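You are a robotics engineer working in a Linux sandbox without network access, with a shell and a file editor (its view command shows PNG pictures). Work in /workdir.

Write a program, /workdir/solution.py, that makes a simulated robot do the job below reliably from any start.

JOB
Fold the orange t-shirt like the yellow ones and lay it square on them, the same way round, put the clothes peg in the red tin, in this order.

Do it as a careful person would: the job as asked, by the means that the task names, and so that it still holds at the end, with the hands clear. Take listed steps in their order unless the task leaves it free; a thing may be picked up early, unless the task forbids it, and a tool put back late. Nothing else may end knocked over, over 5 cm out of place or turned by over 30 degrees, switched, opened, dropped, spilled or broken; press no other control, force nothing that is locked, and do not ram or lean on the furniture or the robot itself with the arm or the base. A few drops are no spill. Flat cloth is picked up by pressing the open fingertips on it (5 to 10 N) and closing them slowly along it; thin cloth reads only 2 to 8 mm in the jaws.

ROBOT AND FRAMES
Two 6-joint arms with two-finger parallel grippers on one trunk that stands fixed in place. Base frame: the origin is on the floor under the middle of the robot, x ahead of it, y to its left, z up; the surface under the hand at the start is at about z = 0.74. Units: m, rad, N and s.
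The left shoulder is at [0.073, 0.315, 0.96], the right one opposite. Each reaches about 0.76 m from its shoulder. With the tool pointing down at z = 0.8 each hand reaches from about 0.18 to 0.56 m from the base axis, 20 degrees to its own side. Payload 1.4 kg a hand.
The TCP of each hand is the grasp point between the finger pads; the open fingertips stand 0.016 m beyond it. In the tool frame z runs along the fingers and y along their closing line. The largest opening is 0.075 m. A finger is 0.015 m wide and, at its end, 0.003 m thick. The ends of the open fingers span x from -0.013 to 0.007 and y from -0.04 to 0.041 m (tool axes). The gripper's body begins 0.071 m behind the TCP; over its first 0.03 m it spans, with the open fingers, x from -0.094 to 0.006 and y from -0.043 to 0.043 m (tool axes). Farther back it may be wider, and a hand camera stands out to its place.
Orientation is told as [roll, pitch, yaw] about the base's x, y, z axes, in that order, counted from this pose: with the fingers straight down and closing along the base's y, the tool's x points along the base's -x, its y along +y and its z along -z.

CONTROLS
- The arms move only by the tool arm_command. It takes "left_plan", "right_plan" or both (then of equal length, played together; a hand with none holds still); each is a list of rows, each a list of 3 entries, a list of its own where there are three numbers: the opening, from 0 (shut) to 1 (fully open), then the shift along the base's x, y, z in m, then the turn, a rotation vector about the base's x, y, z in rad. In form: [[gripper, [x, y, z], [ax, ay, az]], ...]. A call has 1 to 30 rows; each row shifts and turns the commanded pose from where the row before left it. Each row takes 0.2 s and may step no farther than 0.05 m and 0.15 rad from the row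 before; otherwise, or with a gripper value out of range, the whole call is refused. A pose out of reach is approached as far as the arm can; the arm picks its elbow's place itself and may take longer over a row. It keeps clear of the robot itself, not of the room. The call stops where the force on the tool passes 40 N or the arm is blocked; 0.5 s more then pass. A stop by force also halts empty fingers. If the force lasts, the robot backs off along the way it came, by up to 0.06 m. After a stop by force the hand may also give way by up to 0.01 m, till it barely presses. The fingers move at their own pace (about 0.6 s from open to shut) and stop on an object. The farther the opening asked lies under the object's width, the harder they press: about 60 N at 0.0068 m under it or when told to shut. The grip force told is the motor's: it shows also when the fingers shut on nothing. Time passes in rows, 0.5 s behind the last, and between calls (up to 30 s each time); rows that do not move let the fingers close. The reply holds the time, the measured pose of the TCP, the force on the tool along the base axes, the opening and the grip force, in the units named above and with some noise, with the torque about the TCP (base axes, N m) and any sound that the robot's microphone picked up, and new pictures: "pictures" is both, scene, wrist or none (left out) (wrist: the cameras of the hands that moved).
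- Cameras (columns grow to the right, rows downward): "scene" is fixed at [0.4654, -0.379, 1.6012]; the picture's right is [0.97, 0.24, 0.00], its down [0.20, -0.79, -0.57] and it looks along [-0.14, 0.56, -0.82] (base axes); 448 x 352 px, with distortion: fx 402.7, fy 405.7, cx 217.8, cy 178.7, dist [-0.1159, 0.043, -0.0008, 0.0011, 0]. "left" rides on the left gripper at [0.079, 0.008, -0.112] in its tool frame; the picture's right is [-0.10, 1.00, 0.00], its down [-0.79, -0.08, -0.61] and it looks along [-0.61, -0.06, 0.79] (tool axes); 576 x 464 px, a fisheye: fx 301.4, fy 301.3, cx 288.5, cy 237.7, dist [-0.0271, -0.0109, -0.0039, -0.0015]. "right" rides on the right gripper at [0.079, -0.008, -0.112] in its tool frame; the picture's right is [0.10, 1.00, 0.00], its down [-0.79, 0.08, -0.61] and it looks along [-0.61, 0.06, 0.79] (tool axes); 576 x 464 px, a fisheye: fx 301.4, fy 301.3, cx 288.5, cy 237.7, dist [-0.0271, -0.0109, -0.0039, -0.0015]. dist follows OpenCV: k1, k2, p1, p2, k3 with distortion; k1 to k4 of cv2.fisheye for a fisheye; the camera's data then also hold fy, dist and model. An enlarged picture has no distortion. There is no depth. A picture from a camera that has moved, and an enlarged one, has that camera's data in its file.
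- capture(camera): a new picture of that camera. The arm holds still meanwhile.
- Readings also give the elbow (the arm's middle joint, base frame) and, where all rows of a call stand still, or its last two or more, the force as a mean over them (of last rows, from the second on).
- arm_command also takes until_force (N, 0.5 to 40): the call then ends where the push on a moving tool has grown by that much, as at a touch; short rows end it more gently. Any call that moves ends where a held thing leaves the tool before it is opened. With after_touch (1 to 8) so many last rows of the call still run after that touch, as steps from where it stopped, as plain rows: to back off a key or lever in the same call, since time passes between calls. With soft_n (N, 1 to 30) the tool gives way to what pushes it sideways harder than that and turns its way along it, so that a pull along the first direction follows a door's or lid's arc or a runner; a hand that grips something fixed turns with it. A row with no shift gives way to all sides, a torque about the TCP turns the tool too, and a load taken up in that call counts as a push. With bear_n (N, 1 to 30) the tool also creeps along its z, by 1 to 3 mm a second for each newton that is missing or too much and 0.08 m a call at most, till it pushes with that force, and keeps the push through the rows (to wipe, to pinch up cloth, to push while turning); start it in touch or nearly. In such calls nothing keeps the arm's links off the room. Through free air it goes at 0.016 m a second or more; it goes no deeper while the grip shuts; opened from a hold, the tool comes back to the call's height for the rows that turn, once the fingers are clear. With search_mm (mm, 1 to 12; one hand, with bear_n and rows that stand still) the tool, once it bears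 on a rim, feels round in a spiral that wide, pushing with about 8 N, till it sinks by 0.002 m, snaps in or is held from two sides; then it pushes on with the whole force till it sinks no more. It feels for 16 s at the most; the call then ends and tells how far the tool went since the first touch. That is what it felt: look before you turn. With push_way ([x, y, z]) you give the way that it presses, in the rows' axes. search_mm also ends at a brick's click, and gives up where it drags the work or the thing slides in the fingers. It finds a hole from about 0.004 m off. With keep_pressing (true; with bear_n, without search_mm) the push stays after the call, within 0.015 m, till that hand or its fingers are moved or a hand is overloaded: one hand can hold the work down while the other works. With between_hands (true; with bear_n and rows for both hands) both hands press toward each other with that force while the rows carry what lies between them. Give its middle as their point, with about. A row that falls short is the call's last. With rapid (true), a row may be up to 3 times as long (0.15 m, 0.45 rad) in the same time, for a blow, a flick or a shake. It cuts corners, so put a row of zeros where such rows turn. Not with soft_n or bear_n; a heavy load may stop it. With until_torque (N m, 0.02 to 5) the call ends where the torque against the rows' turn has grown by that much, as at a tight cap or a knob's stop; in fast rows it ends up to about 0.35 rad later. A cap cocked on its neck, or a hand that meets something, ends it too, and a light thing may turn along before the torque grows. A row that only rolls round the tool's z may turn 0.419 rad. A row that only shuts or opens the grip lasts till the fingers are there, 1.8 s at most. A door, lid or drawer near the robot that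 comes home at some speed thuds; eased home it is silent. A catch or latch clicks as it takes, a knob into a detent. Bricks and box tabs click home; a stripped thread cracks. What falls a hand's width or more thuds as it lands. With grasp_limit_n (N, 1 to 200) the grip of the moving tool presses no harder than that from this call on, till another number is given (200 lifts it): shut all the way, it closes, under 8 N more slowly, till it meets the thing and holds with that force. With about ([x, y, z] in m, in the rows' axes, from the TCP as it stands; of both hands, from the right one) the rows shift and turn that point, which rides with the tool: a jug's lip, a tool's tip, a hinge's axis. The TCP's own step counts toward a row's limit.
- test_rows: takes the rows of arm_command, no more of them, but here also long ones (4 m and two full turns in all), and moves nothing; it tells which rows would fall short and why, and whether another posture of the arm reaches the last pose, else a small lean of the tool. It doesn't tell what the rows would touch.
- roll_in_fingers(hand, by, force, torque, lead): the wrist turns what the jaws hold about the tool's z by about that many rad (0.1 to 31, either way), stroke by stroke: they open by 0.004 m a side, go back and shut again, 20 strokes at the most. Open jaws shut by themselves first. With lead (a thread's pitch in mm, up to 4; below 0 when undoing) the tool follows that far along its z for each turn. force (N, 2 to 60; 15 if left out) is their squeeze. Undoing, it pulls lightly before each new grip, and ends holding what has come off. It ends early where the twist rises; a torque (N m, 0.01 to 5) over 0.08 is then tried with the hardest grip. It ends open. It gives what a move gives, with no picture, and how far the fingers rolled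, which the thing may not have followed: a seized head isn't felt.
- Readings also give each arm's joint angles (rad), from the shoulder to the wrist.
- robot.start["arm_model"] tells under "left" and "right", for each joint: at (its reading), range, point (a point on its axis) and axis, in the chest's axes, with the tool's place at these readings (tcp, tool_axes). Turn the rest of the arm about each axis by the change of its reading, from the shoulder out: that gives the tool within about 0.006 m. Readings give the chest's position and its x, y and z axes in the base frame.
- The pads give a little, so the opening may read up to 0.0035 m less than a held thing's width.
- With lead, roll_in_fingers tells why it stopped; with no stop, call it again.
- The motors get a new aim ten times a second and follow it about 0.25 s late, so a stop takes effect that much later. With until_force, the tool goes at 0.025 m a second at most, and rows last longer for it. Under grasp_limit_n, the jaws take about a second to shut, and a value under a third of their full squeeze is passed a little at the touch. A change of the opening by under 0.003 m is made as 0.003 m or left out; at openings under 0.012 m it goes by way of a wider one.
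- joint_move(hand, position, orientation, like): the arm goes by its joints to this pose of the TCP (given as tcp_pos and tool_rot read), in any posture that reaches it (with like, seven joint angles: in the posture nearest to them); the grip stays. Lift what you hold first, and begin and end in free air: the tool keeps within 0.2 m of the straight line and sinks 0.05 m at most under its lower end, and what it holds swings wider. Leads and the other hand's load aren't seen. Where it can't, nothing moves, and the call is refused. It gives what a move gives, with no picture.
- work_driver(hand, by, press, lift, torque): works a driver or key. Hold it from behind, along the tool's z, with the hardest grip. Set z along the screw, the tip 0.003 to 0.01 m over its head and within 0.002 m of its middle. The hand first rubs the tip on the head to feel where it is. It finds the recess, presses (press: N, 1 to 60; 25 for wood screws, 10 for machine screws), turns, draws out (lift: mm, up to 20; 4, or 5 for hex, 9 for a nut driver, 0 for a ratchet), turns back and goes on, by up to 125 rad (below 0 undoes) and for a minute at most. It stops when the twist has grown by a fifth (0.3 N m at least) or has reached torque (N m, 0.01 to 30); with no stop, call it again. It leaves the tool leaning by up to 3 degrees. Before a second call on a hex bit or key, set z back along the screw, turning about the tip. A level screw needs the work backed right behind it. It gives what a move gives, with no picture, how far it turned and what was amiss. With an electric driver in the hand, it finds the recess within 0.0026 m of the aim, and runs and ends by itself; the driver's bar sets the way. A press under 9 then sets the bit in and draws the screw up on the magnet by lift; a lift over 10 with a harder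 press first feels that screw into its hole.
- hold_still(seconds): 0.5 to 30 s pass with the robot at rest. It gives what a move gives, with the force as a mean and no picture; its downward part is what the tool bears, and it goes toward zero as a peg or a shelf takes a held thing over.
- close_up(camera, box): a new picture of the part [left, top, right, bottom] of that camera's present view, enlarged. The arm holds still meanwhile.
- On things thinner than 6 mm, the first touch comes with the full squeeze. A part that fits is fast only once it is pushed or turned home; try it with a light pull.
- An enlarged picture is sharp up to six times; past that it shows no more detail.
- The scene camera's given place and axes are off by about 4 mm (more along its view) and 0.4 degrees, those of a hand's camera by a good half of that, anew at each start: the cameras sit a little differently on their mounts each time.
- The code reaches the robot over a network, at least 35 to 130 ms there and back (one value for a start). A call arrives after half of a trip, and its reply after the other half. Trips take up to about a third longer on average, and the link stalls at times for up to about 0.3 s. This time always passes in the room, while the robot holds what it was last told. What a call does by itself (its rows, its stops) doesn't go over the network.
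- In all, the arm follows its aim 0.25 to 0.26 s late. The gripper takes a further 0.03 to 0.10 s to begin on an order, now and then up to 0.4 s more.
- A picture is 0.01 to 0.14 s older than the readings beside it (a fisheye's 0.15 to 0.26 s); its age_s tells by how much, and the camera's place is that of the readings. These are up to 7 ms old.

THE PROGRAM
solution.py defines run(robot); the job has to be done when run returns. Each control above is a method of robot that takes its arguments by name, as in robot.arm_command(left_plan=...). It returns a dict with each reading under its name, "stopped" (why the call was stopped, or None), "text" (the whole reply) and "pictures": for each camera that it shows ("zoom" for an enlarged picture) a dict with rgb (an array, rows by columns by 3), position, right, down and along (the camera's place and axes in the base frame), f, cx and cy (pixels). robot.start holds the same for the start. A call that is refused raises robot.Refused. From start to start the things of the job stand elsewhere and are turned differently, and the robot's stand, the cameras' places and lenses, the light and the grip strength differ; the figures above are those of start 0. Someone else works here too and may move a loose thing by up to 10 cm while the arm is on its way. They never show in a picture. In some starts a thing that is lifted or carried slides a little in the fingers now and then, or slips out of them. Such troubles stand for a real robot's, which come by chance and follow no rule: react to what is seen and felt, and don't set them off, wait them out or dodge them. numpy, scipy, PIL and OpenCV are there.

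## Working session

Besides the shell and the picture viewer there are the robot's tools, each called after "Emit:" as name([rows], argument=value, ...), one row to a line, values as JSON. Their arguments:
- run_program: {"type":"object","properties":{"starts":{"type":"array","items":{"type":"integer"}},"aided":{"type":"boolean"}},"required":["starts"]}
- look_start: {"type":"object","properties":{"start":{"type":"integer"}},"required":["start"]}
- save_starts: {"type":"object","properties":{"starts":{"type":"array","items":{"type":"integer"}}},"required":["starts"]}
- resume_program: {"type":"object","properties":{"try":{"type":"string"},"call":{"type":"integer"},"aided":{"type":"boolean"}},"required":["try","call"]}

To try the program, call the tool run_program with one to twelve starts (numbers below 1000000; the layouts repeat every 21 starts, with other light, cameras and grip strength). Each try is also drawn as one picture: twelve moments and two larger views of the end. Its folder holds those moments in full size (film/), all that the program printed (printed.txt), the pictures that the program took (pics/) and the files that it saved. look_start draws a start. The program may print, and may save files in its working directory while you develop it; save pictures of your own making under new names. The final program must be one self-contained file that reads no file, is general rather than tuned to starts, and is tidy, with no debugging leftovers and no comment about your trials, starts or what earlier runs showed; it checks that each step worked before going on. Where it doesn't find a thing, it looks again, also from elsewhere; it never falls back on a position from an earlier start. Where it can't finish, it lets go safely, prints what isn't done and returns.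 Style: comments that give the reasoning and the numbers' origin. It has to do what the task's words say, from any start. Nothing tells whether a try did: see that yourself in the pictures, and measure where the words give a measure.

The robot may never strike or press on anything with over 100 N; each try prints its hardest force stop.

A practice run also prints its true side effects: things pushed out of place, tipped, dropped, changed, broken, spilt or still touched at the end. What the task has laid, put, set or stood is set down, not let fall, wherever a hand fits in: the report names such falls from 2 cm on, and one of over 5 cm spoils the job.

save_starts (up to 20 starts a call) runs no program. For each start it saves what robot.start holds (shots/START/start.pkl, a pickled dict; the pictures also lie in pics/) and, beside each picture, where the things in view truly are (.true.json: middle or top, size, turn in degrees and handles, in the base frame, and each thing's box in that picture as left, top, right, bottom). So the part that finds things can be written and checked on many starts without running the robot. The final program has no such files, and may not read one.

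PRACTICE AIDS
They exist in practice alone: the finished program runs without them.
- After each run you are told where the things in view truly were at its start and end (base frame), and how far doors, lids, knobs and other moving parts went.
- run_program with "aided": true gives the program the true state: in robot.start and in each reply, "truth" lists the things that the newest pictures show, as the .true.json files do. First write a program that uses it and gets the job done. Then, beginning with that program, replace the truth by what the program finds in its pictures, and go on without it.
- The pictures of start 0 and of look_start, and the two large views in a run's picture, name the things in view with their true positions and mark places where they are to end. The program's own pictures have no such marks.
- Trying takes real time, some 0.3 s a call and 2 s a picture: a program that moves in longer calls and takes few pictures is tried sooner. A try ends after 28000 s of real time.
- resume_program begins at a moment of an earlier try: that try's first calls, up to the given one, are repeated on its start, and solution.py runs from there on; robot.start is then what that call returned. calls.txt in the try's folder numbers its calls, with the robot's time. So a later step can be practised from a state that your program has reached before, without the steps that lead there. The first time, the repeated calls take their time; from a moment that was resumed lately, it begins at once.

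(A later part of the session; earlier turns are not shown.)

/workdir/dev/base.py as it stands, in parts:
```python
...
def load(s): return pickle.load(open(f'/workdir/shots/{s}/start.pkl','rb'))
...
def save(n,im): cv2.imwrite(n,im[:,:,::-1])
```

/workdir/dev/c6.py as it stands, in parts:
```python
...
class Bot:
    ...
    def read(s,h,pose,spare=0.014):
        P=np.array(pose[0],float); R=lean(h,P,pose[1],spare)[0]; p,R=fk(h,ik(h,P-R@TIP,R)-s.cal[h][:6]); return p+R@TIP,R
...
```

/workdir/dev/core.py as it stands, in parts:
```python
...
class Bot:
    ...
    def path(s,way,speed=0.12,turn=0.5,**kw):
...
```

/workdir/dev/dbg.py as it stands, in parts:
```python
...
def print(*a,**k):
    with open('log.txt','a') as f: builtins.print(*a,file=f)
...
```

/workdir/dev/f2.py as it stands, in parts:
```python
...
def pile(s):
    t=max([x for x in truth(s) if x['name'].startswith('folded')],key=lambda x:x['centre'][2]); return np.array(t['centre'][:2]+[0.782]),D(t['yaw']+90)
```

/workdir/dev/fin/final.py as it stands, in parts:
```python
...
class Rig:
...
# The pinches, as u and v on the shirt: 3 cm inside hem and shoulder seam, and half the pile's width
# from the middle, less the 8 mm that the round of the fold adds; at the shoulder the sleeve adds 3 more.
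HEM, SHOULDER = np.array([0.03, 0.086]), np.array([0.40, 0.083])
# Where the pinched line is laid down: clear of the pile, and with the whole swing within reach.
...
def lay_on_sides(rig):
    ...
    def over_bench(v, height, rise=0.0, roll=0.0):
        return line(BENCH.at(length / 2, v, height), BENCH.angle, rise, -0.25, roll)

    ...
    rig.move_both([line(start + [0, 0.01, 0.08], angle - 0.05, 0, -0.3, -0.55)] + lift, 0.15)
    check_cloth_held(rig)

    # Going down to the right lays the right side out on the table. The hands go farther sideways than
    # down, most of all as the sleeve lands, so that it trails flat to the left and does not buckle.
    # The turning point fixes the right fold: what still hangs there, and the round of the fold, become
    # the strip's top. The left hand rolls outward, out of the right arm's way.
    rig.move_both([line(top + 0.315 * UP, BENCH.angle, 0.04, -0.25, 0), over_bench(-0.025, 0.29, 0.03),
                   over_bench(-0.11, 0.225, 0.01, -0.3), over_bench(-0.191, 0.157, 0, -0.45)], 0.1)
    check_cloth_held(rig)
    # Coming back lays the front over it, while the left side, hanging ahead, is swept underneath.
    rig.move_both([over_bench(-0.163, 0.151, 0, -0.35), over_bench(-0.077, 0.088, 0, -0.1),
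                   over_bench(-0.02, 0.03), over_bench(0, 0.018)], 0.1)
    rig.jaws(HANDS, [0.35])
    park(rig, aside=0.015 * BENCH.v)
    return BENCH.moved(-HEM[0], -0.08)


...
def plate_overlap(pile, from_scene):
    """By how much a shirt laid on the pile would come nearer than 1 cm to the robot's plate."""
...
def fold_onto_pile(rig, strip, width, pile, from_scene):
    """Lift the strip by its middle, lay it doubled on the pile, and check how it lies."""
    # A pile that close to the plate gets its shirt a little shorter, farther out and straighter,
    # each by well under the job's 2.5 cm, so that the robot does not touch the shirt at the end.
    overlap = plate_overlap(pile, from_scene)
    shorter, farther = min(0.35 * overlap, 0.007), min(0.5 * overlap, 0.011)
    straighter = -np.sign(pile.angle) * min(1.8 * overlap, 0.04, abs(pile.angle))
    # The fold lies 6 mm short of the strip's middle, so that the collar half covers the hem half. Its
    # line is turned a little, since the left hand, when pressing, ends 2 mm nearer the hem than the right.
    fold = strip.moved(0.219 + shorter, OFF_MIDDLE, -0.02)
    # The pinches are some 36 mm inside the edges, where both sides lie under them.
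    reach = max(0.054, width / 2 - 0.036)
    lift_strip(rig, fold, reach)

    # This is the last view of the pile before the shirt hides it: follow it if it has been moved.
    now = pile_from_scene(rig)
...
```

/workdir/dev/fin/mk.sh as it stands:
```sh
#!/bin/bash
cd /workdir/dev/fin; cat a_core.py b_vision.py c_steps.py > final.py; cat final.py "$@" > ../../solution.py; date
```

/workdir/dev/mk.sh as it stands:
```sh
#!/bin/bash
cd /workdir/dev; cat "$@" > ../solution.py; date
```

```bash
cd /workdir/runs; python3 - <<'E'
from PIL import Image,ImageDraw
import glob
W=Image.new('RGB',(10*200,4*162*1))
rows=[]
for r,s in enumerate((444,445,448,450)):
    P=sorted(glob.glob(f'039_start{s}/pics/*.png'))
    print(s,[p.split('/')[-1][:-4] for p in P[13:]])
    P=P[-13:-1]
    rows.append(P)
W=Image.new('RGB',(6*300,8*200))
for r,P in enumerate(rows):
    for i,p in enumerate(P):
        im=Image.open(p).convert('RGB'); 
        if 'left' in p: im=im.crop((40,0,536,330))
        im=im.resize((300,200)); ImageDraw.Draw(im).text((4,4),p[9:12]+' '+p.split('/')[-1],fill=(255,255,0)); W.paste(im,(i%6*300,(2*r+i//6)*200))
W.save('/workdir/dev/o39.png')
E
```

```text
444 ['041_left', '045_left', '055_right', '069_zoom', '073_left', '077_right', '087_zoom', '105_left', '106_zoom', '110_left', '111_zoom', '114_left', '118_left', '124_zoom', '128_left', '129_zoom', '132_left', '136_left', '147_left', '151_zoom', '154_left']
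445 ['040_left', '044_left', '054_right', '068_zoom', '072_left', '076_right', '085_zoom', '103_left', '104_zoom', '107_left', '108_zoom', '112_left', '115_left', '126_left', '128_zoom', '132_left', '136_left', '138_zoom', '142_left', '149_zoom', '153_left']
448 ['040_left', '044_left', '054_right', '068_zoom', '072_left', '076_right', '086_zoom', '104_left', '105_zoom', '109_left', '110_zoom', '113_left', '117_left', '126_zoom', '129_left', '130_zoom', '133_left', '137_left', '148_left', '152_zoom', '156_left']
450 ['040_left', '044_left', '054_right', '068_zoom', '072_left', '076_right', '087_zoom', '104_left', '105_zoom', '109_left', '110_zoom', '113_left', '117_left', '119_zoom', '122_left', '123_zoom', '126_left', '130_left', '139_left', '143_zoom', '146_left']
```

View /workdir/dev/o39.png

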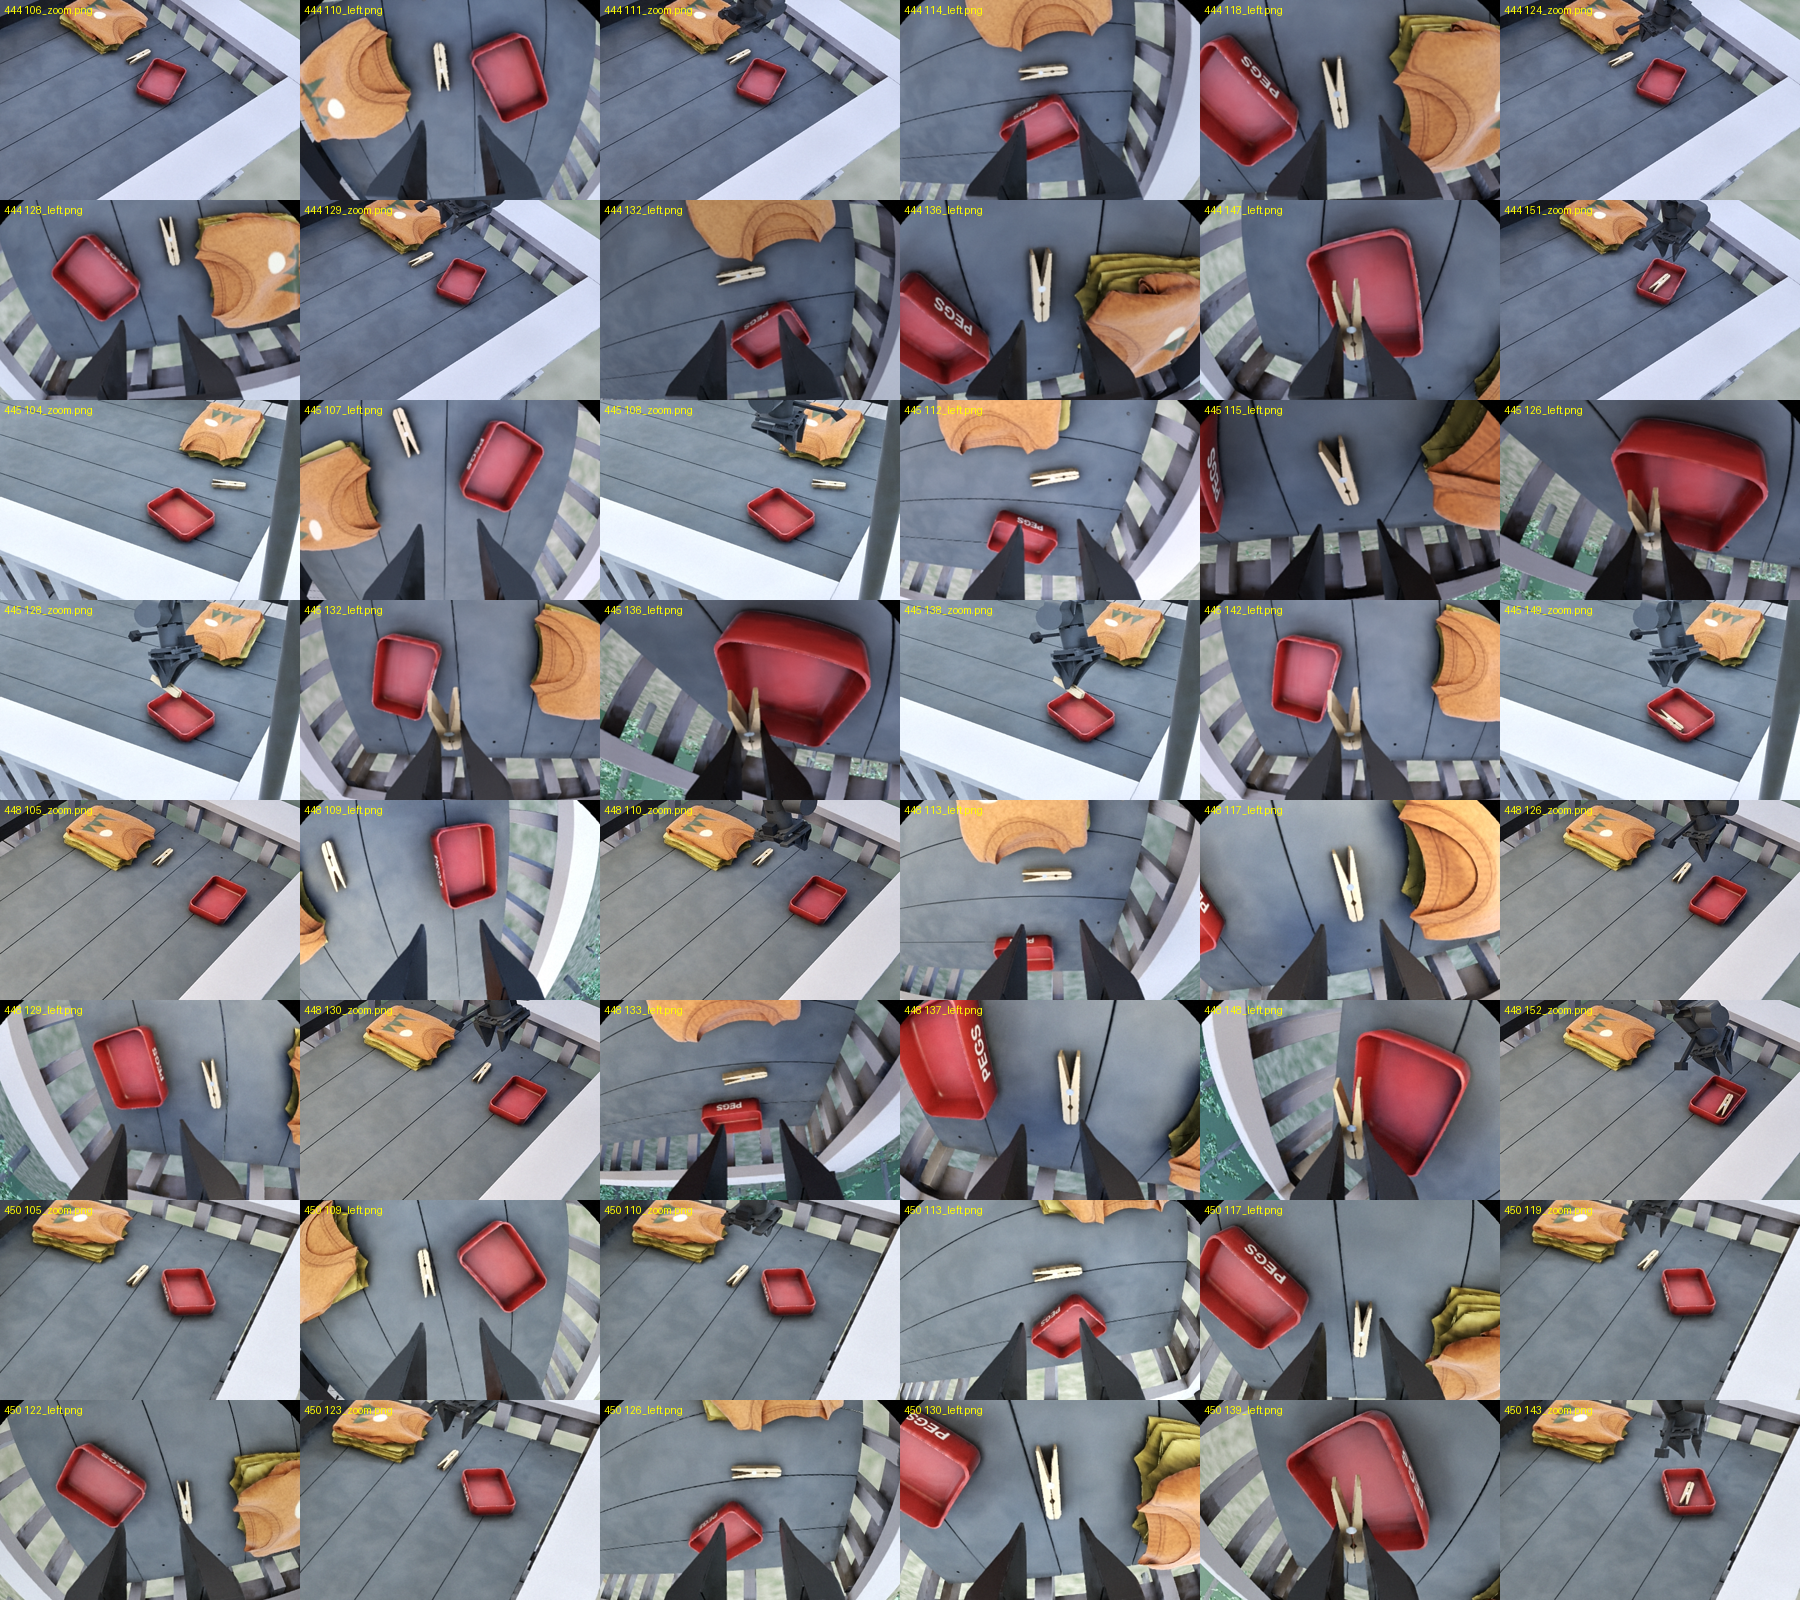

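```bash
cd /workdir/dev/fin; grep -n "PLATE" a_core.py | head; grep -n -B3 -A1 "^PLATE" a_core.py; python3 - <<'E'
import pickle,glob,re,os,numpy as np
rows=[]
for d in sorted(glob.glob('/workdir/runs/03[0-6]_start*')):
    if not os.path.exists(d+'/truth1.pkl') or not os.path.exists(d+'/log.txt'): continue
    T=pickle.load(open(d+'/truth1.pkl','rb')); T0=pickle.load(open(d+'/truth0.pkl','rb'))
    if not T: continue
    o=[t for t in T if t['name'].startswith('orange')]; y=[t for t in T0 if 'yellow' in t['name']]
    m=re.search(r'plate_overlap (\S+)',open(d+'/log.txt').read())
    if not o or not m: continue
    o=o[0]; y=max(y,key=lambda t:t['centre'][2]); a=np.radians(y['yaw']+90); u=np.array([np.cos(a),np.sin(a)]); v=np.array([-u[1],u[0]])
    C=np.array(o['corners']); c=C[:,:2]-y['centre'][:2]; U=np.sort(c@u)*1e3
    s=int(d.split('start')[1])
    rows.append((float(m.group(1))*1e3,d[-12:-9],s,s%21,y['centre'][0],y['yaw']+90,U[0],U[1],U[3],C[:,0].min()*1e3,(np.array(o['centre'][:2])-y['centre'][:2])@u*1e3))
rows.sort(key=lambda r:-r[0])
for r in rows[:30]: print('ov %4.1f run %s %d L%2d pile x %.3f a %3.0f | near %4.0f %4.0f far %4.0f minx %4.0f centre %3.0f'%r)
z=np.array([r[6:] for r in rows if r[0]==0]); print(len(z),z.mean(0).round(1),z.std(0).round(1))
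E
```

```text
203:PLATE = Block(Frame((0, 0)), 0.164, 0.436, 0.118)   # the plate that carries the arms
200-
201-
202-Block = namedtuple('Block', 'frame half_u half_v height')
203:PLATE = Block(Frame((0, 0)), 0.164, 0.436, 0.118)   # the plate that carries the arms
204-
ov 25.5 run 031 329 L14 pile x 0.278 a  11 | near  -85  -80 far  120 minx  182 centre  12
ov 22.9 run 033 362 L 5 pile x 0.286 a  -5 | near  -90  -86 far  103 minx  192 centre  -0
ov 22.1 run 031 320 L 5 pile x 0.286 a  -5 | near  -92  -83 far  100 minx  186 centre   1
ov 18.6 run 033 350 L14 pile x 0.278 a  11 | near  -88  -86 far  111 minx  174 centre  12
ov 18.1 run 033 356 L20 pile x 0.290 a  12 | near  -97  -90 far  103 minx  186 centre   5
ov 15.8 run 032 341 L 5 pile x 0.286 a  -5 | near -102  -97 far   91 minx  181 centre  -2
ov 15.1 run 034 383 L 5 pile x 0.286 a  -5 | near  -96  -86 far  101 minx  192 centre   3
ov 14.9 run 034 371 L14 pile x 0.278 a  11 | near  -90  -87 far  110 minx  179 centre   7
ov 14.5 run 036 404 L 5 pile x 0.286 a  -5 | near  -95  -91 far  109 minx  184 centre   2
ov 14.4 run 031 317 L 2 pile x 0.284 a   1 | near  -94  -90 far  106 minx  191 centre   1
ov 12.0 run 035 392 L14 pile x 0.278 a  11 | near  -93  -88 far  110 minx  176 centre   8
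ov 12.0 run 031 318 L 3 pile x 0.292 a  11 | near  -95  -76 far  117 minx  199 centre   5
ov 12.0 run 035 380 L 2 pile x 0.284 a   1 | near  -93  -92 far  126 minx  190 centre   3
ov 11.2 run 034 367 L10 pile x 0.291 a  -6 | near  -97  -90 far  102 minx  193 centre  -2
ov  9.8 run 032 338 L 2 pile x 0.284 a   1 | near -101 -100 far  101 minx  183 centre  -5
ov  9.7 run 033 360 L 3 pile x 0.292 a  11 | near  -96  -86 far  107 minx  192 centre   6
ov  9.3 run 034 381 L 3 pile x 0.292 a  11 | near  -98  -87 far  108 minx  192 centre   3
ov  8.9 run 031 330 L15 pile x 0.298 a   3 | near  -97  -93 far   96 minx  196 centre  -6
ov  8.2 run 031 331 L16 pile x 0.280 a   2 | near  -98  -95 far  124 minx  182 centre  -1
ov  8.2 run 032 346 L10 pile x 0.291 a  -6 | near -105 -102 far  100 minx  178 centre  -7
ov  7.1 run 034 369 L12 pile x 0.285 a   1 | near -115 -100 far   99 minx  171 centre  -7
ov  6.9 run 032 339 L 3 pile x 0.292 a  11 | near -101  -86 far  114 minx  190 centre   2
ov  6.3 run 032 345 L 9 pile x 0.304 a   7 | near -107  -92 far  104 minx  200 centre  -6
ov  6.2 run 033 352 L16 pile x 0.280 a   2 | near  -99  -95 far  115 minx  178 centre  -6
ov  6.2 run 031 335 L20 pile x 0.290 a  12 | near  -92  -89 far  128 minx  184 centre   4
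ov  4.6 run 036 409 L10 pile x 0.291 a  -6 | near -102  -98 far   93 minx  184 centre  -9
ov  4.1 run 035 394 L16 pile x 0.280 a   2 | near -103  -99 far  108 minx  178 centre  -2
ov  3.1 run 036 408 L 9 pile x 0.304 a   7 | near -106 -103 far  101 minx  189 centre  -7
ov  2.9 run 036 402 L 3 pile x 0.292 a  11 | near -102 -101 far  103 minx  177 centre  -1
ov  2.8 run 035 398 L20 pile x 0.290 a  12 | near -105  -97 far  117 minx  169 centre -10
40 [-104.9  -99.6  110.8  218.8   -5.4] [ 5.1  4.7  9.5 25.7  2.9]
```

```bash
cd /workdir/dev/fin; cp c_steps.py c_steps_run39.py; cp final.py final_run39.py; python3 - <<'E'
s=open('c_steps.py').read()
def rep(a,b):
    global s
    assert s.count(a)==1,a
    s=s.replace(a,b)
rep("""less the 8 mm that the round of the fold adds; at the shoulder the sleeve adds 3 more.
HEM, SHOULDER = np.array([0.03, 0.086]), np.array([0.40, 0.083])""","""less the 5 mm that the round of the fold adds; at the shoulder the sleeve adds 3 more.
HEM, SHOULDER = np.array([0.03, 0.089]), np.array([0.40, 0.086])""")
rep("over_bench(-0.11, 0.225, 0.01, -0.3), over_bench(-0.191, 0.157, 0, -0.45)]","over_bench(-0.113, 0.228, 0.01, -0.3), over_bench(-0.197, 0.163, 0, -0.45)]")
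rep("over_bench(-0.163, 0.151, 0, -0.35), over_bench(-0.077, 0.088, 0, -0.1)","over_bench(-0.168, 0.157, 0, -0.35), over_bench(-0.08, 0.091, 0, -0.1)")
rep("""    # A pile that close to the plate gets its shirt a little shorter, farther out and straighter,
    # each by well under the job's 2.5 cm, so that the robot does not touch the shirt at the end.
    overlap = plate_overlap(pile, from_scene)
    shorter, farther = min(0.35 * overlap, 0.007), min(0.5 * overlap, 0.011)
    straighter = -np.sign(pile.angle) * min(1.8 * overlap, 0.04, abs(pile.angle))
""","""    # A pile close to the plate gets its shirt a little shorter, farther out and straighter, so that
    # the robot does not touch it at the end. Of the job's 2.5 cm, at most half are spent on that.
    overlap = min(plate_overlap(pile, from_scene), 0.013)
    shorter, farther = 0.35 * overlap, 0.5 * overlap
    straighter = -np.sign(pile.angle) * min(2.5 * overlap, abs(pile.angle))
""")
open('c_steps.py','w').write(s)
E
./mk.sh w1.py; cat m2.sh; timeout 550 ./m2.sh 2>&1 | tail -25 | cut -c1-200
```

```text
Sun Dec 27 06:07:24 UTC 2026
OMP_NUM_THREADS=1 python3 mock2.py "$@" 2>&1 | sed -e 's/The shirt is on the pile and the peg is in the tin/OK/' -e "s/'//g" | awk '/^   time/{print; next}{printf "%s ",$0}' | cut -c1-520
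timeout: failed to run command ‘./m2.sh’: Permission denied
```

```bash
cd /workdir/dev/fin; tail -30 mock2.py | cut -c1-200; timeout 550 bash m2.sh 2>&1 | tail -25 | cut -c1-260
```

```text
        r=super().arm_command(**k)
        for h in SIDES:
            if s.L[h+'_width']<=0.003: s.L[h+'_width']=r[h+'_width']=s.held(h)
        w=where()
        if w.startswith('put_in_tin') and 0.4<k['left_plan'][-1][0]<0.5: s.inside=True
        q=s.q['left']
        if abs(q[5])>2.09 or abs(s.q['right'][5])>2.09: print('ROLL LIMIT',w,end='; ')
        if TR=='force' and w.startswith('fold_onto') and s.L['time']>105 and not s.hit: s.hit=True; r['stopped']='the force on the tool passed its limit at 40 N'
        return r
    def held(s,h):
        st=[f.function for f in inspect.stack()]
        if TR=='slip' and 'put_in_tin' in st and not s.hit: s.hit=True; return 0.
        if TR=='cloth' and 'lay_on_sides' in st: return 0.
        if TR=='nopinch': return 0.
        return 0.016 if 'stow_peg' in st else 0.006
    def capture(s,camera): r=s.reply(); r['pictures']={camera:s.start['pictures'][camera]}; return r
TR=sys.argv[2] if len(sys.argv)>2 else ''
def tr(n): return max([t for t in M.start['truth'] if t['name'].startswith(n)],key=lambda t:t.get('centre',[0,0,0])[2])
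def shirt(*a): o,u,v,a=frame(tr('orange')); return N.Fit(N.Frame(o,a),0 if TR!='noshirt' else 1)
def once(tag):
    if TR==tag and not M.hit: M.hit=True; return False
    return True
N.fit_shirt=shirt; N.match=lambda pic,g,guess,*a,**k:N.Fit(guess,0 if a[1]>0.22 or once('shoulder') else 1)
N.solve_errors=lambda p,g:({h:np.full(12,1e-6) for h in SIDES},g) if once('cal') else None
N.fit_pile=lambda p,n:N.Fit(N.Frame(tr('folded')['centre'],D(tr('folded')['yaw']+90)),0 if TR!='nopile' else 1)
N.fit_strip=lambda p,g:(g,0.445,0.19) if once('strip') else None; N.lies_square=lambda *a:once('square'); N.tin_is_there=lambda *a:once('tin'); N.peg_in_tin=lambda *a:M.inside
N.fit_peg=lambda *a:N.Fit(N.Frame(tr('clothes')['centre'],D(tr('clothes')['yaw'])),0) if TR!='nopeg' else N.Fit(None,np.inf)
N.fit_tin=lambda *a:N.Fit(N.Frame(tr('peg tin')['top'],D(tr('peg tin')['yaw'])),0) if TR!='notin' else N.Fit(None,np.inf)
for n in sys.argv[1].split(','):
    M=M2(int(n)); M.inside=M.hit=False; print(n,TR,end=': '); N.run(M); print('   time',round(M.L['time']),'calls',M.n)
Traceback (most recent call last):   File "/workdir/dev/fin/mock2.py", line 36, in <module>     for n in sys.argv[1].split(,):              ~~~~~~~~^^^ IndexError: list index out of range 
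```

```bash
cd /workdir/dev/fin; nproc; (timeout 550 bash m2.sh 0,2,3,5 & timeout 550 bash m2.sh 7,13,14,17 & timeout 550 bash m2.sh 16,19,20,1; wait) 2>&1 | cut -c1-260
```

```text
2
0 : TIGHT pinch:836 {arms: 14}; TIGHT pinch:837 {arms: 14}; TIGHT pinch:841 {arms: 15}; TIGHT lift_strip:1082 {arms: 17}; TIGHT lay_strip:1102 {left: 14}; OK.    time 160 calls 108
2 : TIGHT pinch:836 {arms: 15}; TIGHT pinch:837 {arms: 15}; TIGHT pinch:841 {arms: 15}; TIGHT lift_strip:1082 {arms: 17}; TIGHT lay_strip:1099 {left: 19, right: 14}; TIGHT lay_strip:1101 {left: 19, right: 14}; TIGHT lay_strip:1102 {left: 16, right: 10}; OK.   
3 : TIGHT pinch:837 {left: 13}; TIGHT pinch:839 {left: 12}; TIGHT pinch:841 {left: 12}; TIGHT pinch:836 {arms: 15}; TIGHT pinch:837 {arms: 15}; TIGHT pinch:841 {arms: 15}; TIGHT lift_strip:1082 {arms: 17}; TIGHT lay_strip:1099 {left: 18, right: 18}; TIGHT lay_
5 : TIGHT pinch:839 {left: 19}; TIGHT pinch:841 {left: 19}; TIGHT pinch:836 {arms: 15}; TIGHT pinch:837 {arms: 15}; TIGHT pinch:841 {arms: 15}; TIGHT lift_strip:1082 {arms: 17}; TIGHT lay_strip:1099 {right: 15}; TIGHT lay_strip:1101 {right: 15}; TIGHT lay_stri
7 : TIGHT pinch:836 {arms: 14}; TIGHT pinch:837 {arms: 14}; TIGHT pinch:841 {arms: 15}; TIGHT lift_strip:1082 {arms: 17}; OK.    time 161 calls 108
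13 : TIGHT pinch:836 {arms: 14}; TIGHT pinch:837 {arms: 14}; TIGHT pinch:841 {arms: 15}; TIGHT lift_strip:1082 {arms: 17}; OK.    time 161 calls 108
14 : TIGHT pinch:839 {left: 19}; TIGHT pinch:841 {left: 19}; TIGHT pinch:836 {arms: 14}; TIGHT pinch:837 {arms: 14}; TIGHT pinch:841 {arms: 15}; TIGHT lift_strip:1082 {arms: 17}; TIGHT lay_strip:1099 {left: 5, right: 9}; TIGHT lay_strip:1101 {left: 5, right: 9
17 : TIGHT pinch:836 {arms: 14}; TIGHT pinch:837 {arms: 14}; TIGHT pinch:841 {arms: 15}; TIGHT lift_strip:1082 {arms: 17}; OK.    time 162 calls 108
16 : TIGHT pinch:836 {arms: 14}; TIGHT pinch:837 {arms: 14}; TIGHT pinch:841 {arms: 15}; TIGHT lift_strip:1082 {arms: 17}; TIGHT lay_strip:1099 {right: 8}; TIGHT lay_strip:1101 {right: 8}; TIGHT lay_strip:1102 {right: 10}; OK.    time 160 calls 108
19 : TIGHT pinch:836 {arms: 14}; TIGHT pinch:837 {arms: 14}; TIGHT pinch:841 {arms: 15}; TIGHT lift_strip:1082 {arms: 17}; OK.    time 161 calls 108
20 : TIGHT pinch:836 {arms: 14}; TIGHT pinch:837 {arms: 14}; TIGHT pinch:841 {arms: 15}; TIGHT lift_strip:1082 {arms: 17}; TIGHT lay_strip:1099 {right: 17}; TIGHT lay_strip:1101 {right: 17}; OK.    time 161 calls 108
1 : TIGHT pinch:836 {arms: 14}; TIGHT pinch:837 {arms: 14}; TIGHT pinch:841 {arms: 15}; TIGHT lift_strip:1082 {arms: 17}; TIGHT lay_strip:1099 {right: 16}; TIGHT lay_strip:1101 {right: 16}; OK.    time 161 calls 108
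```

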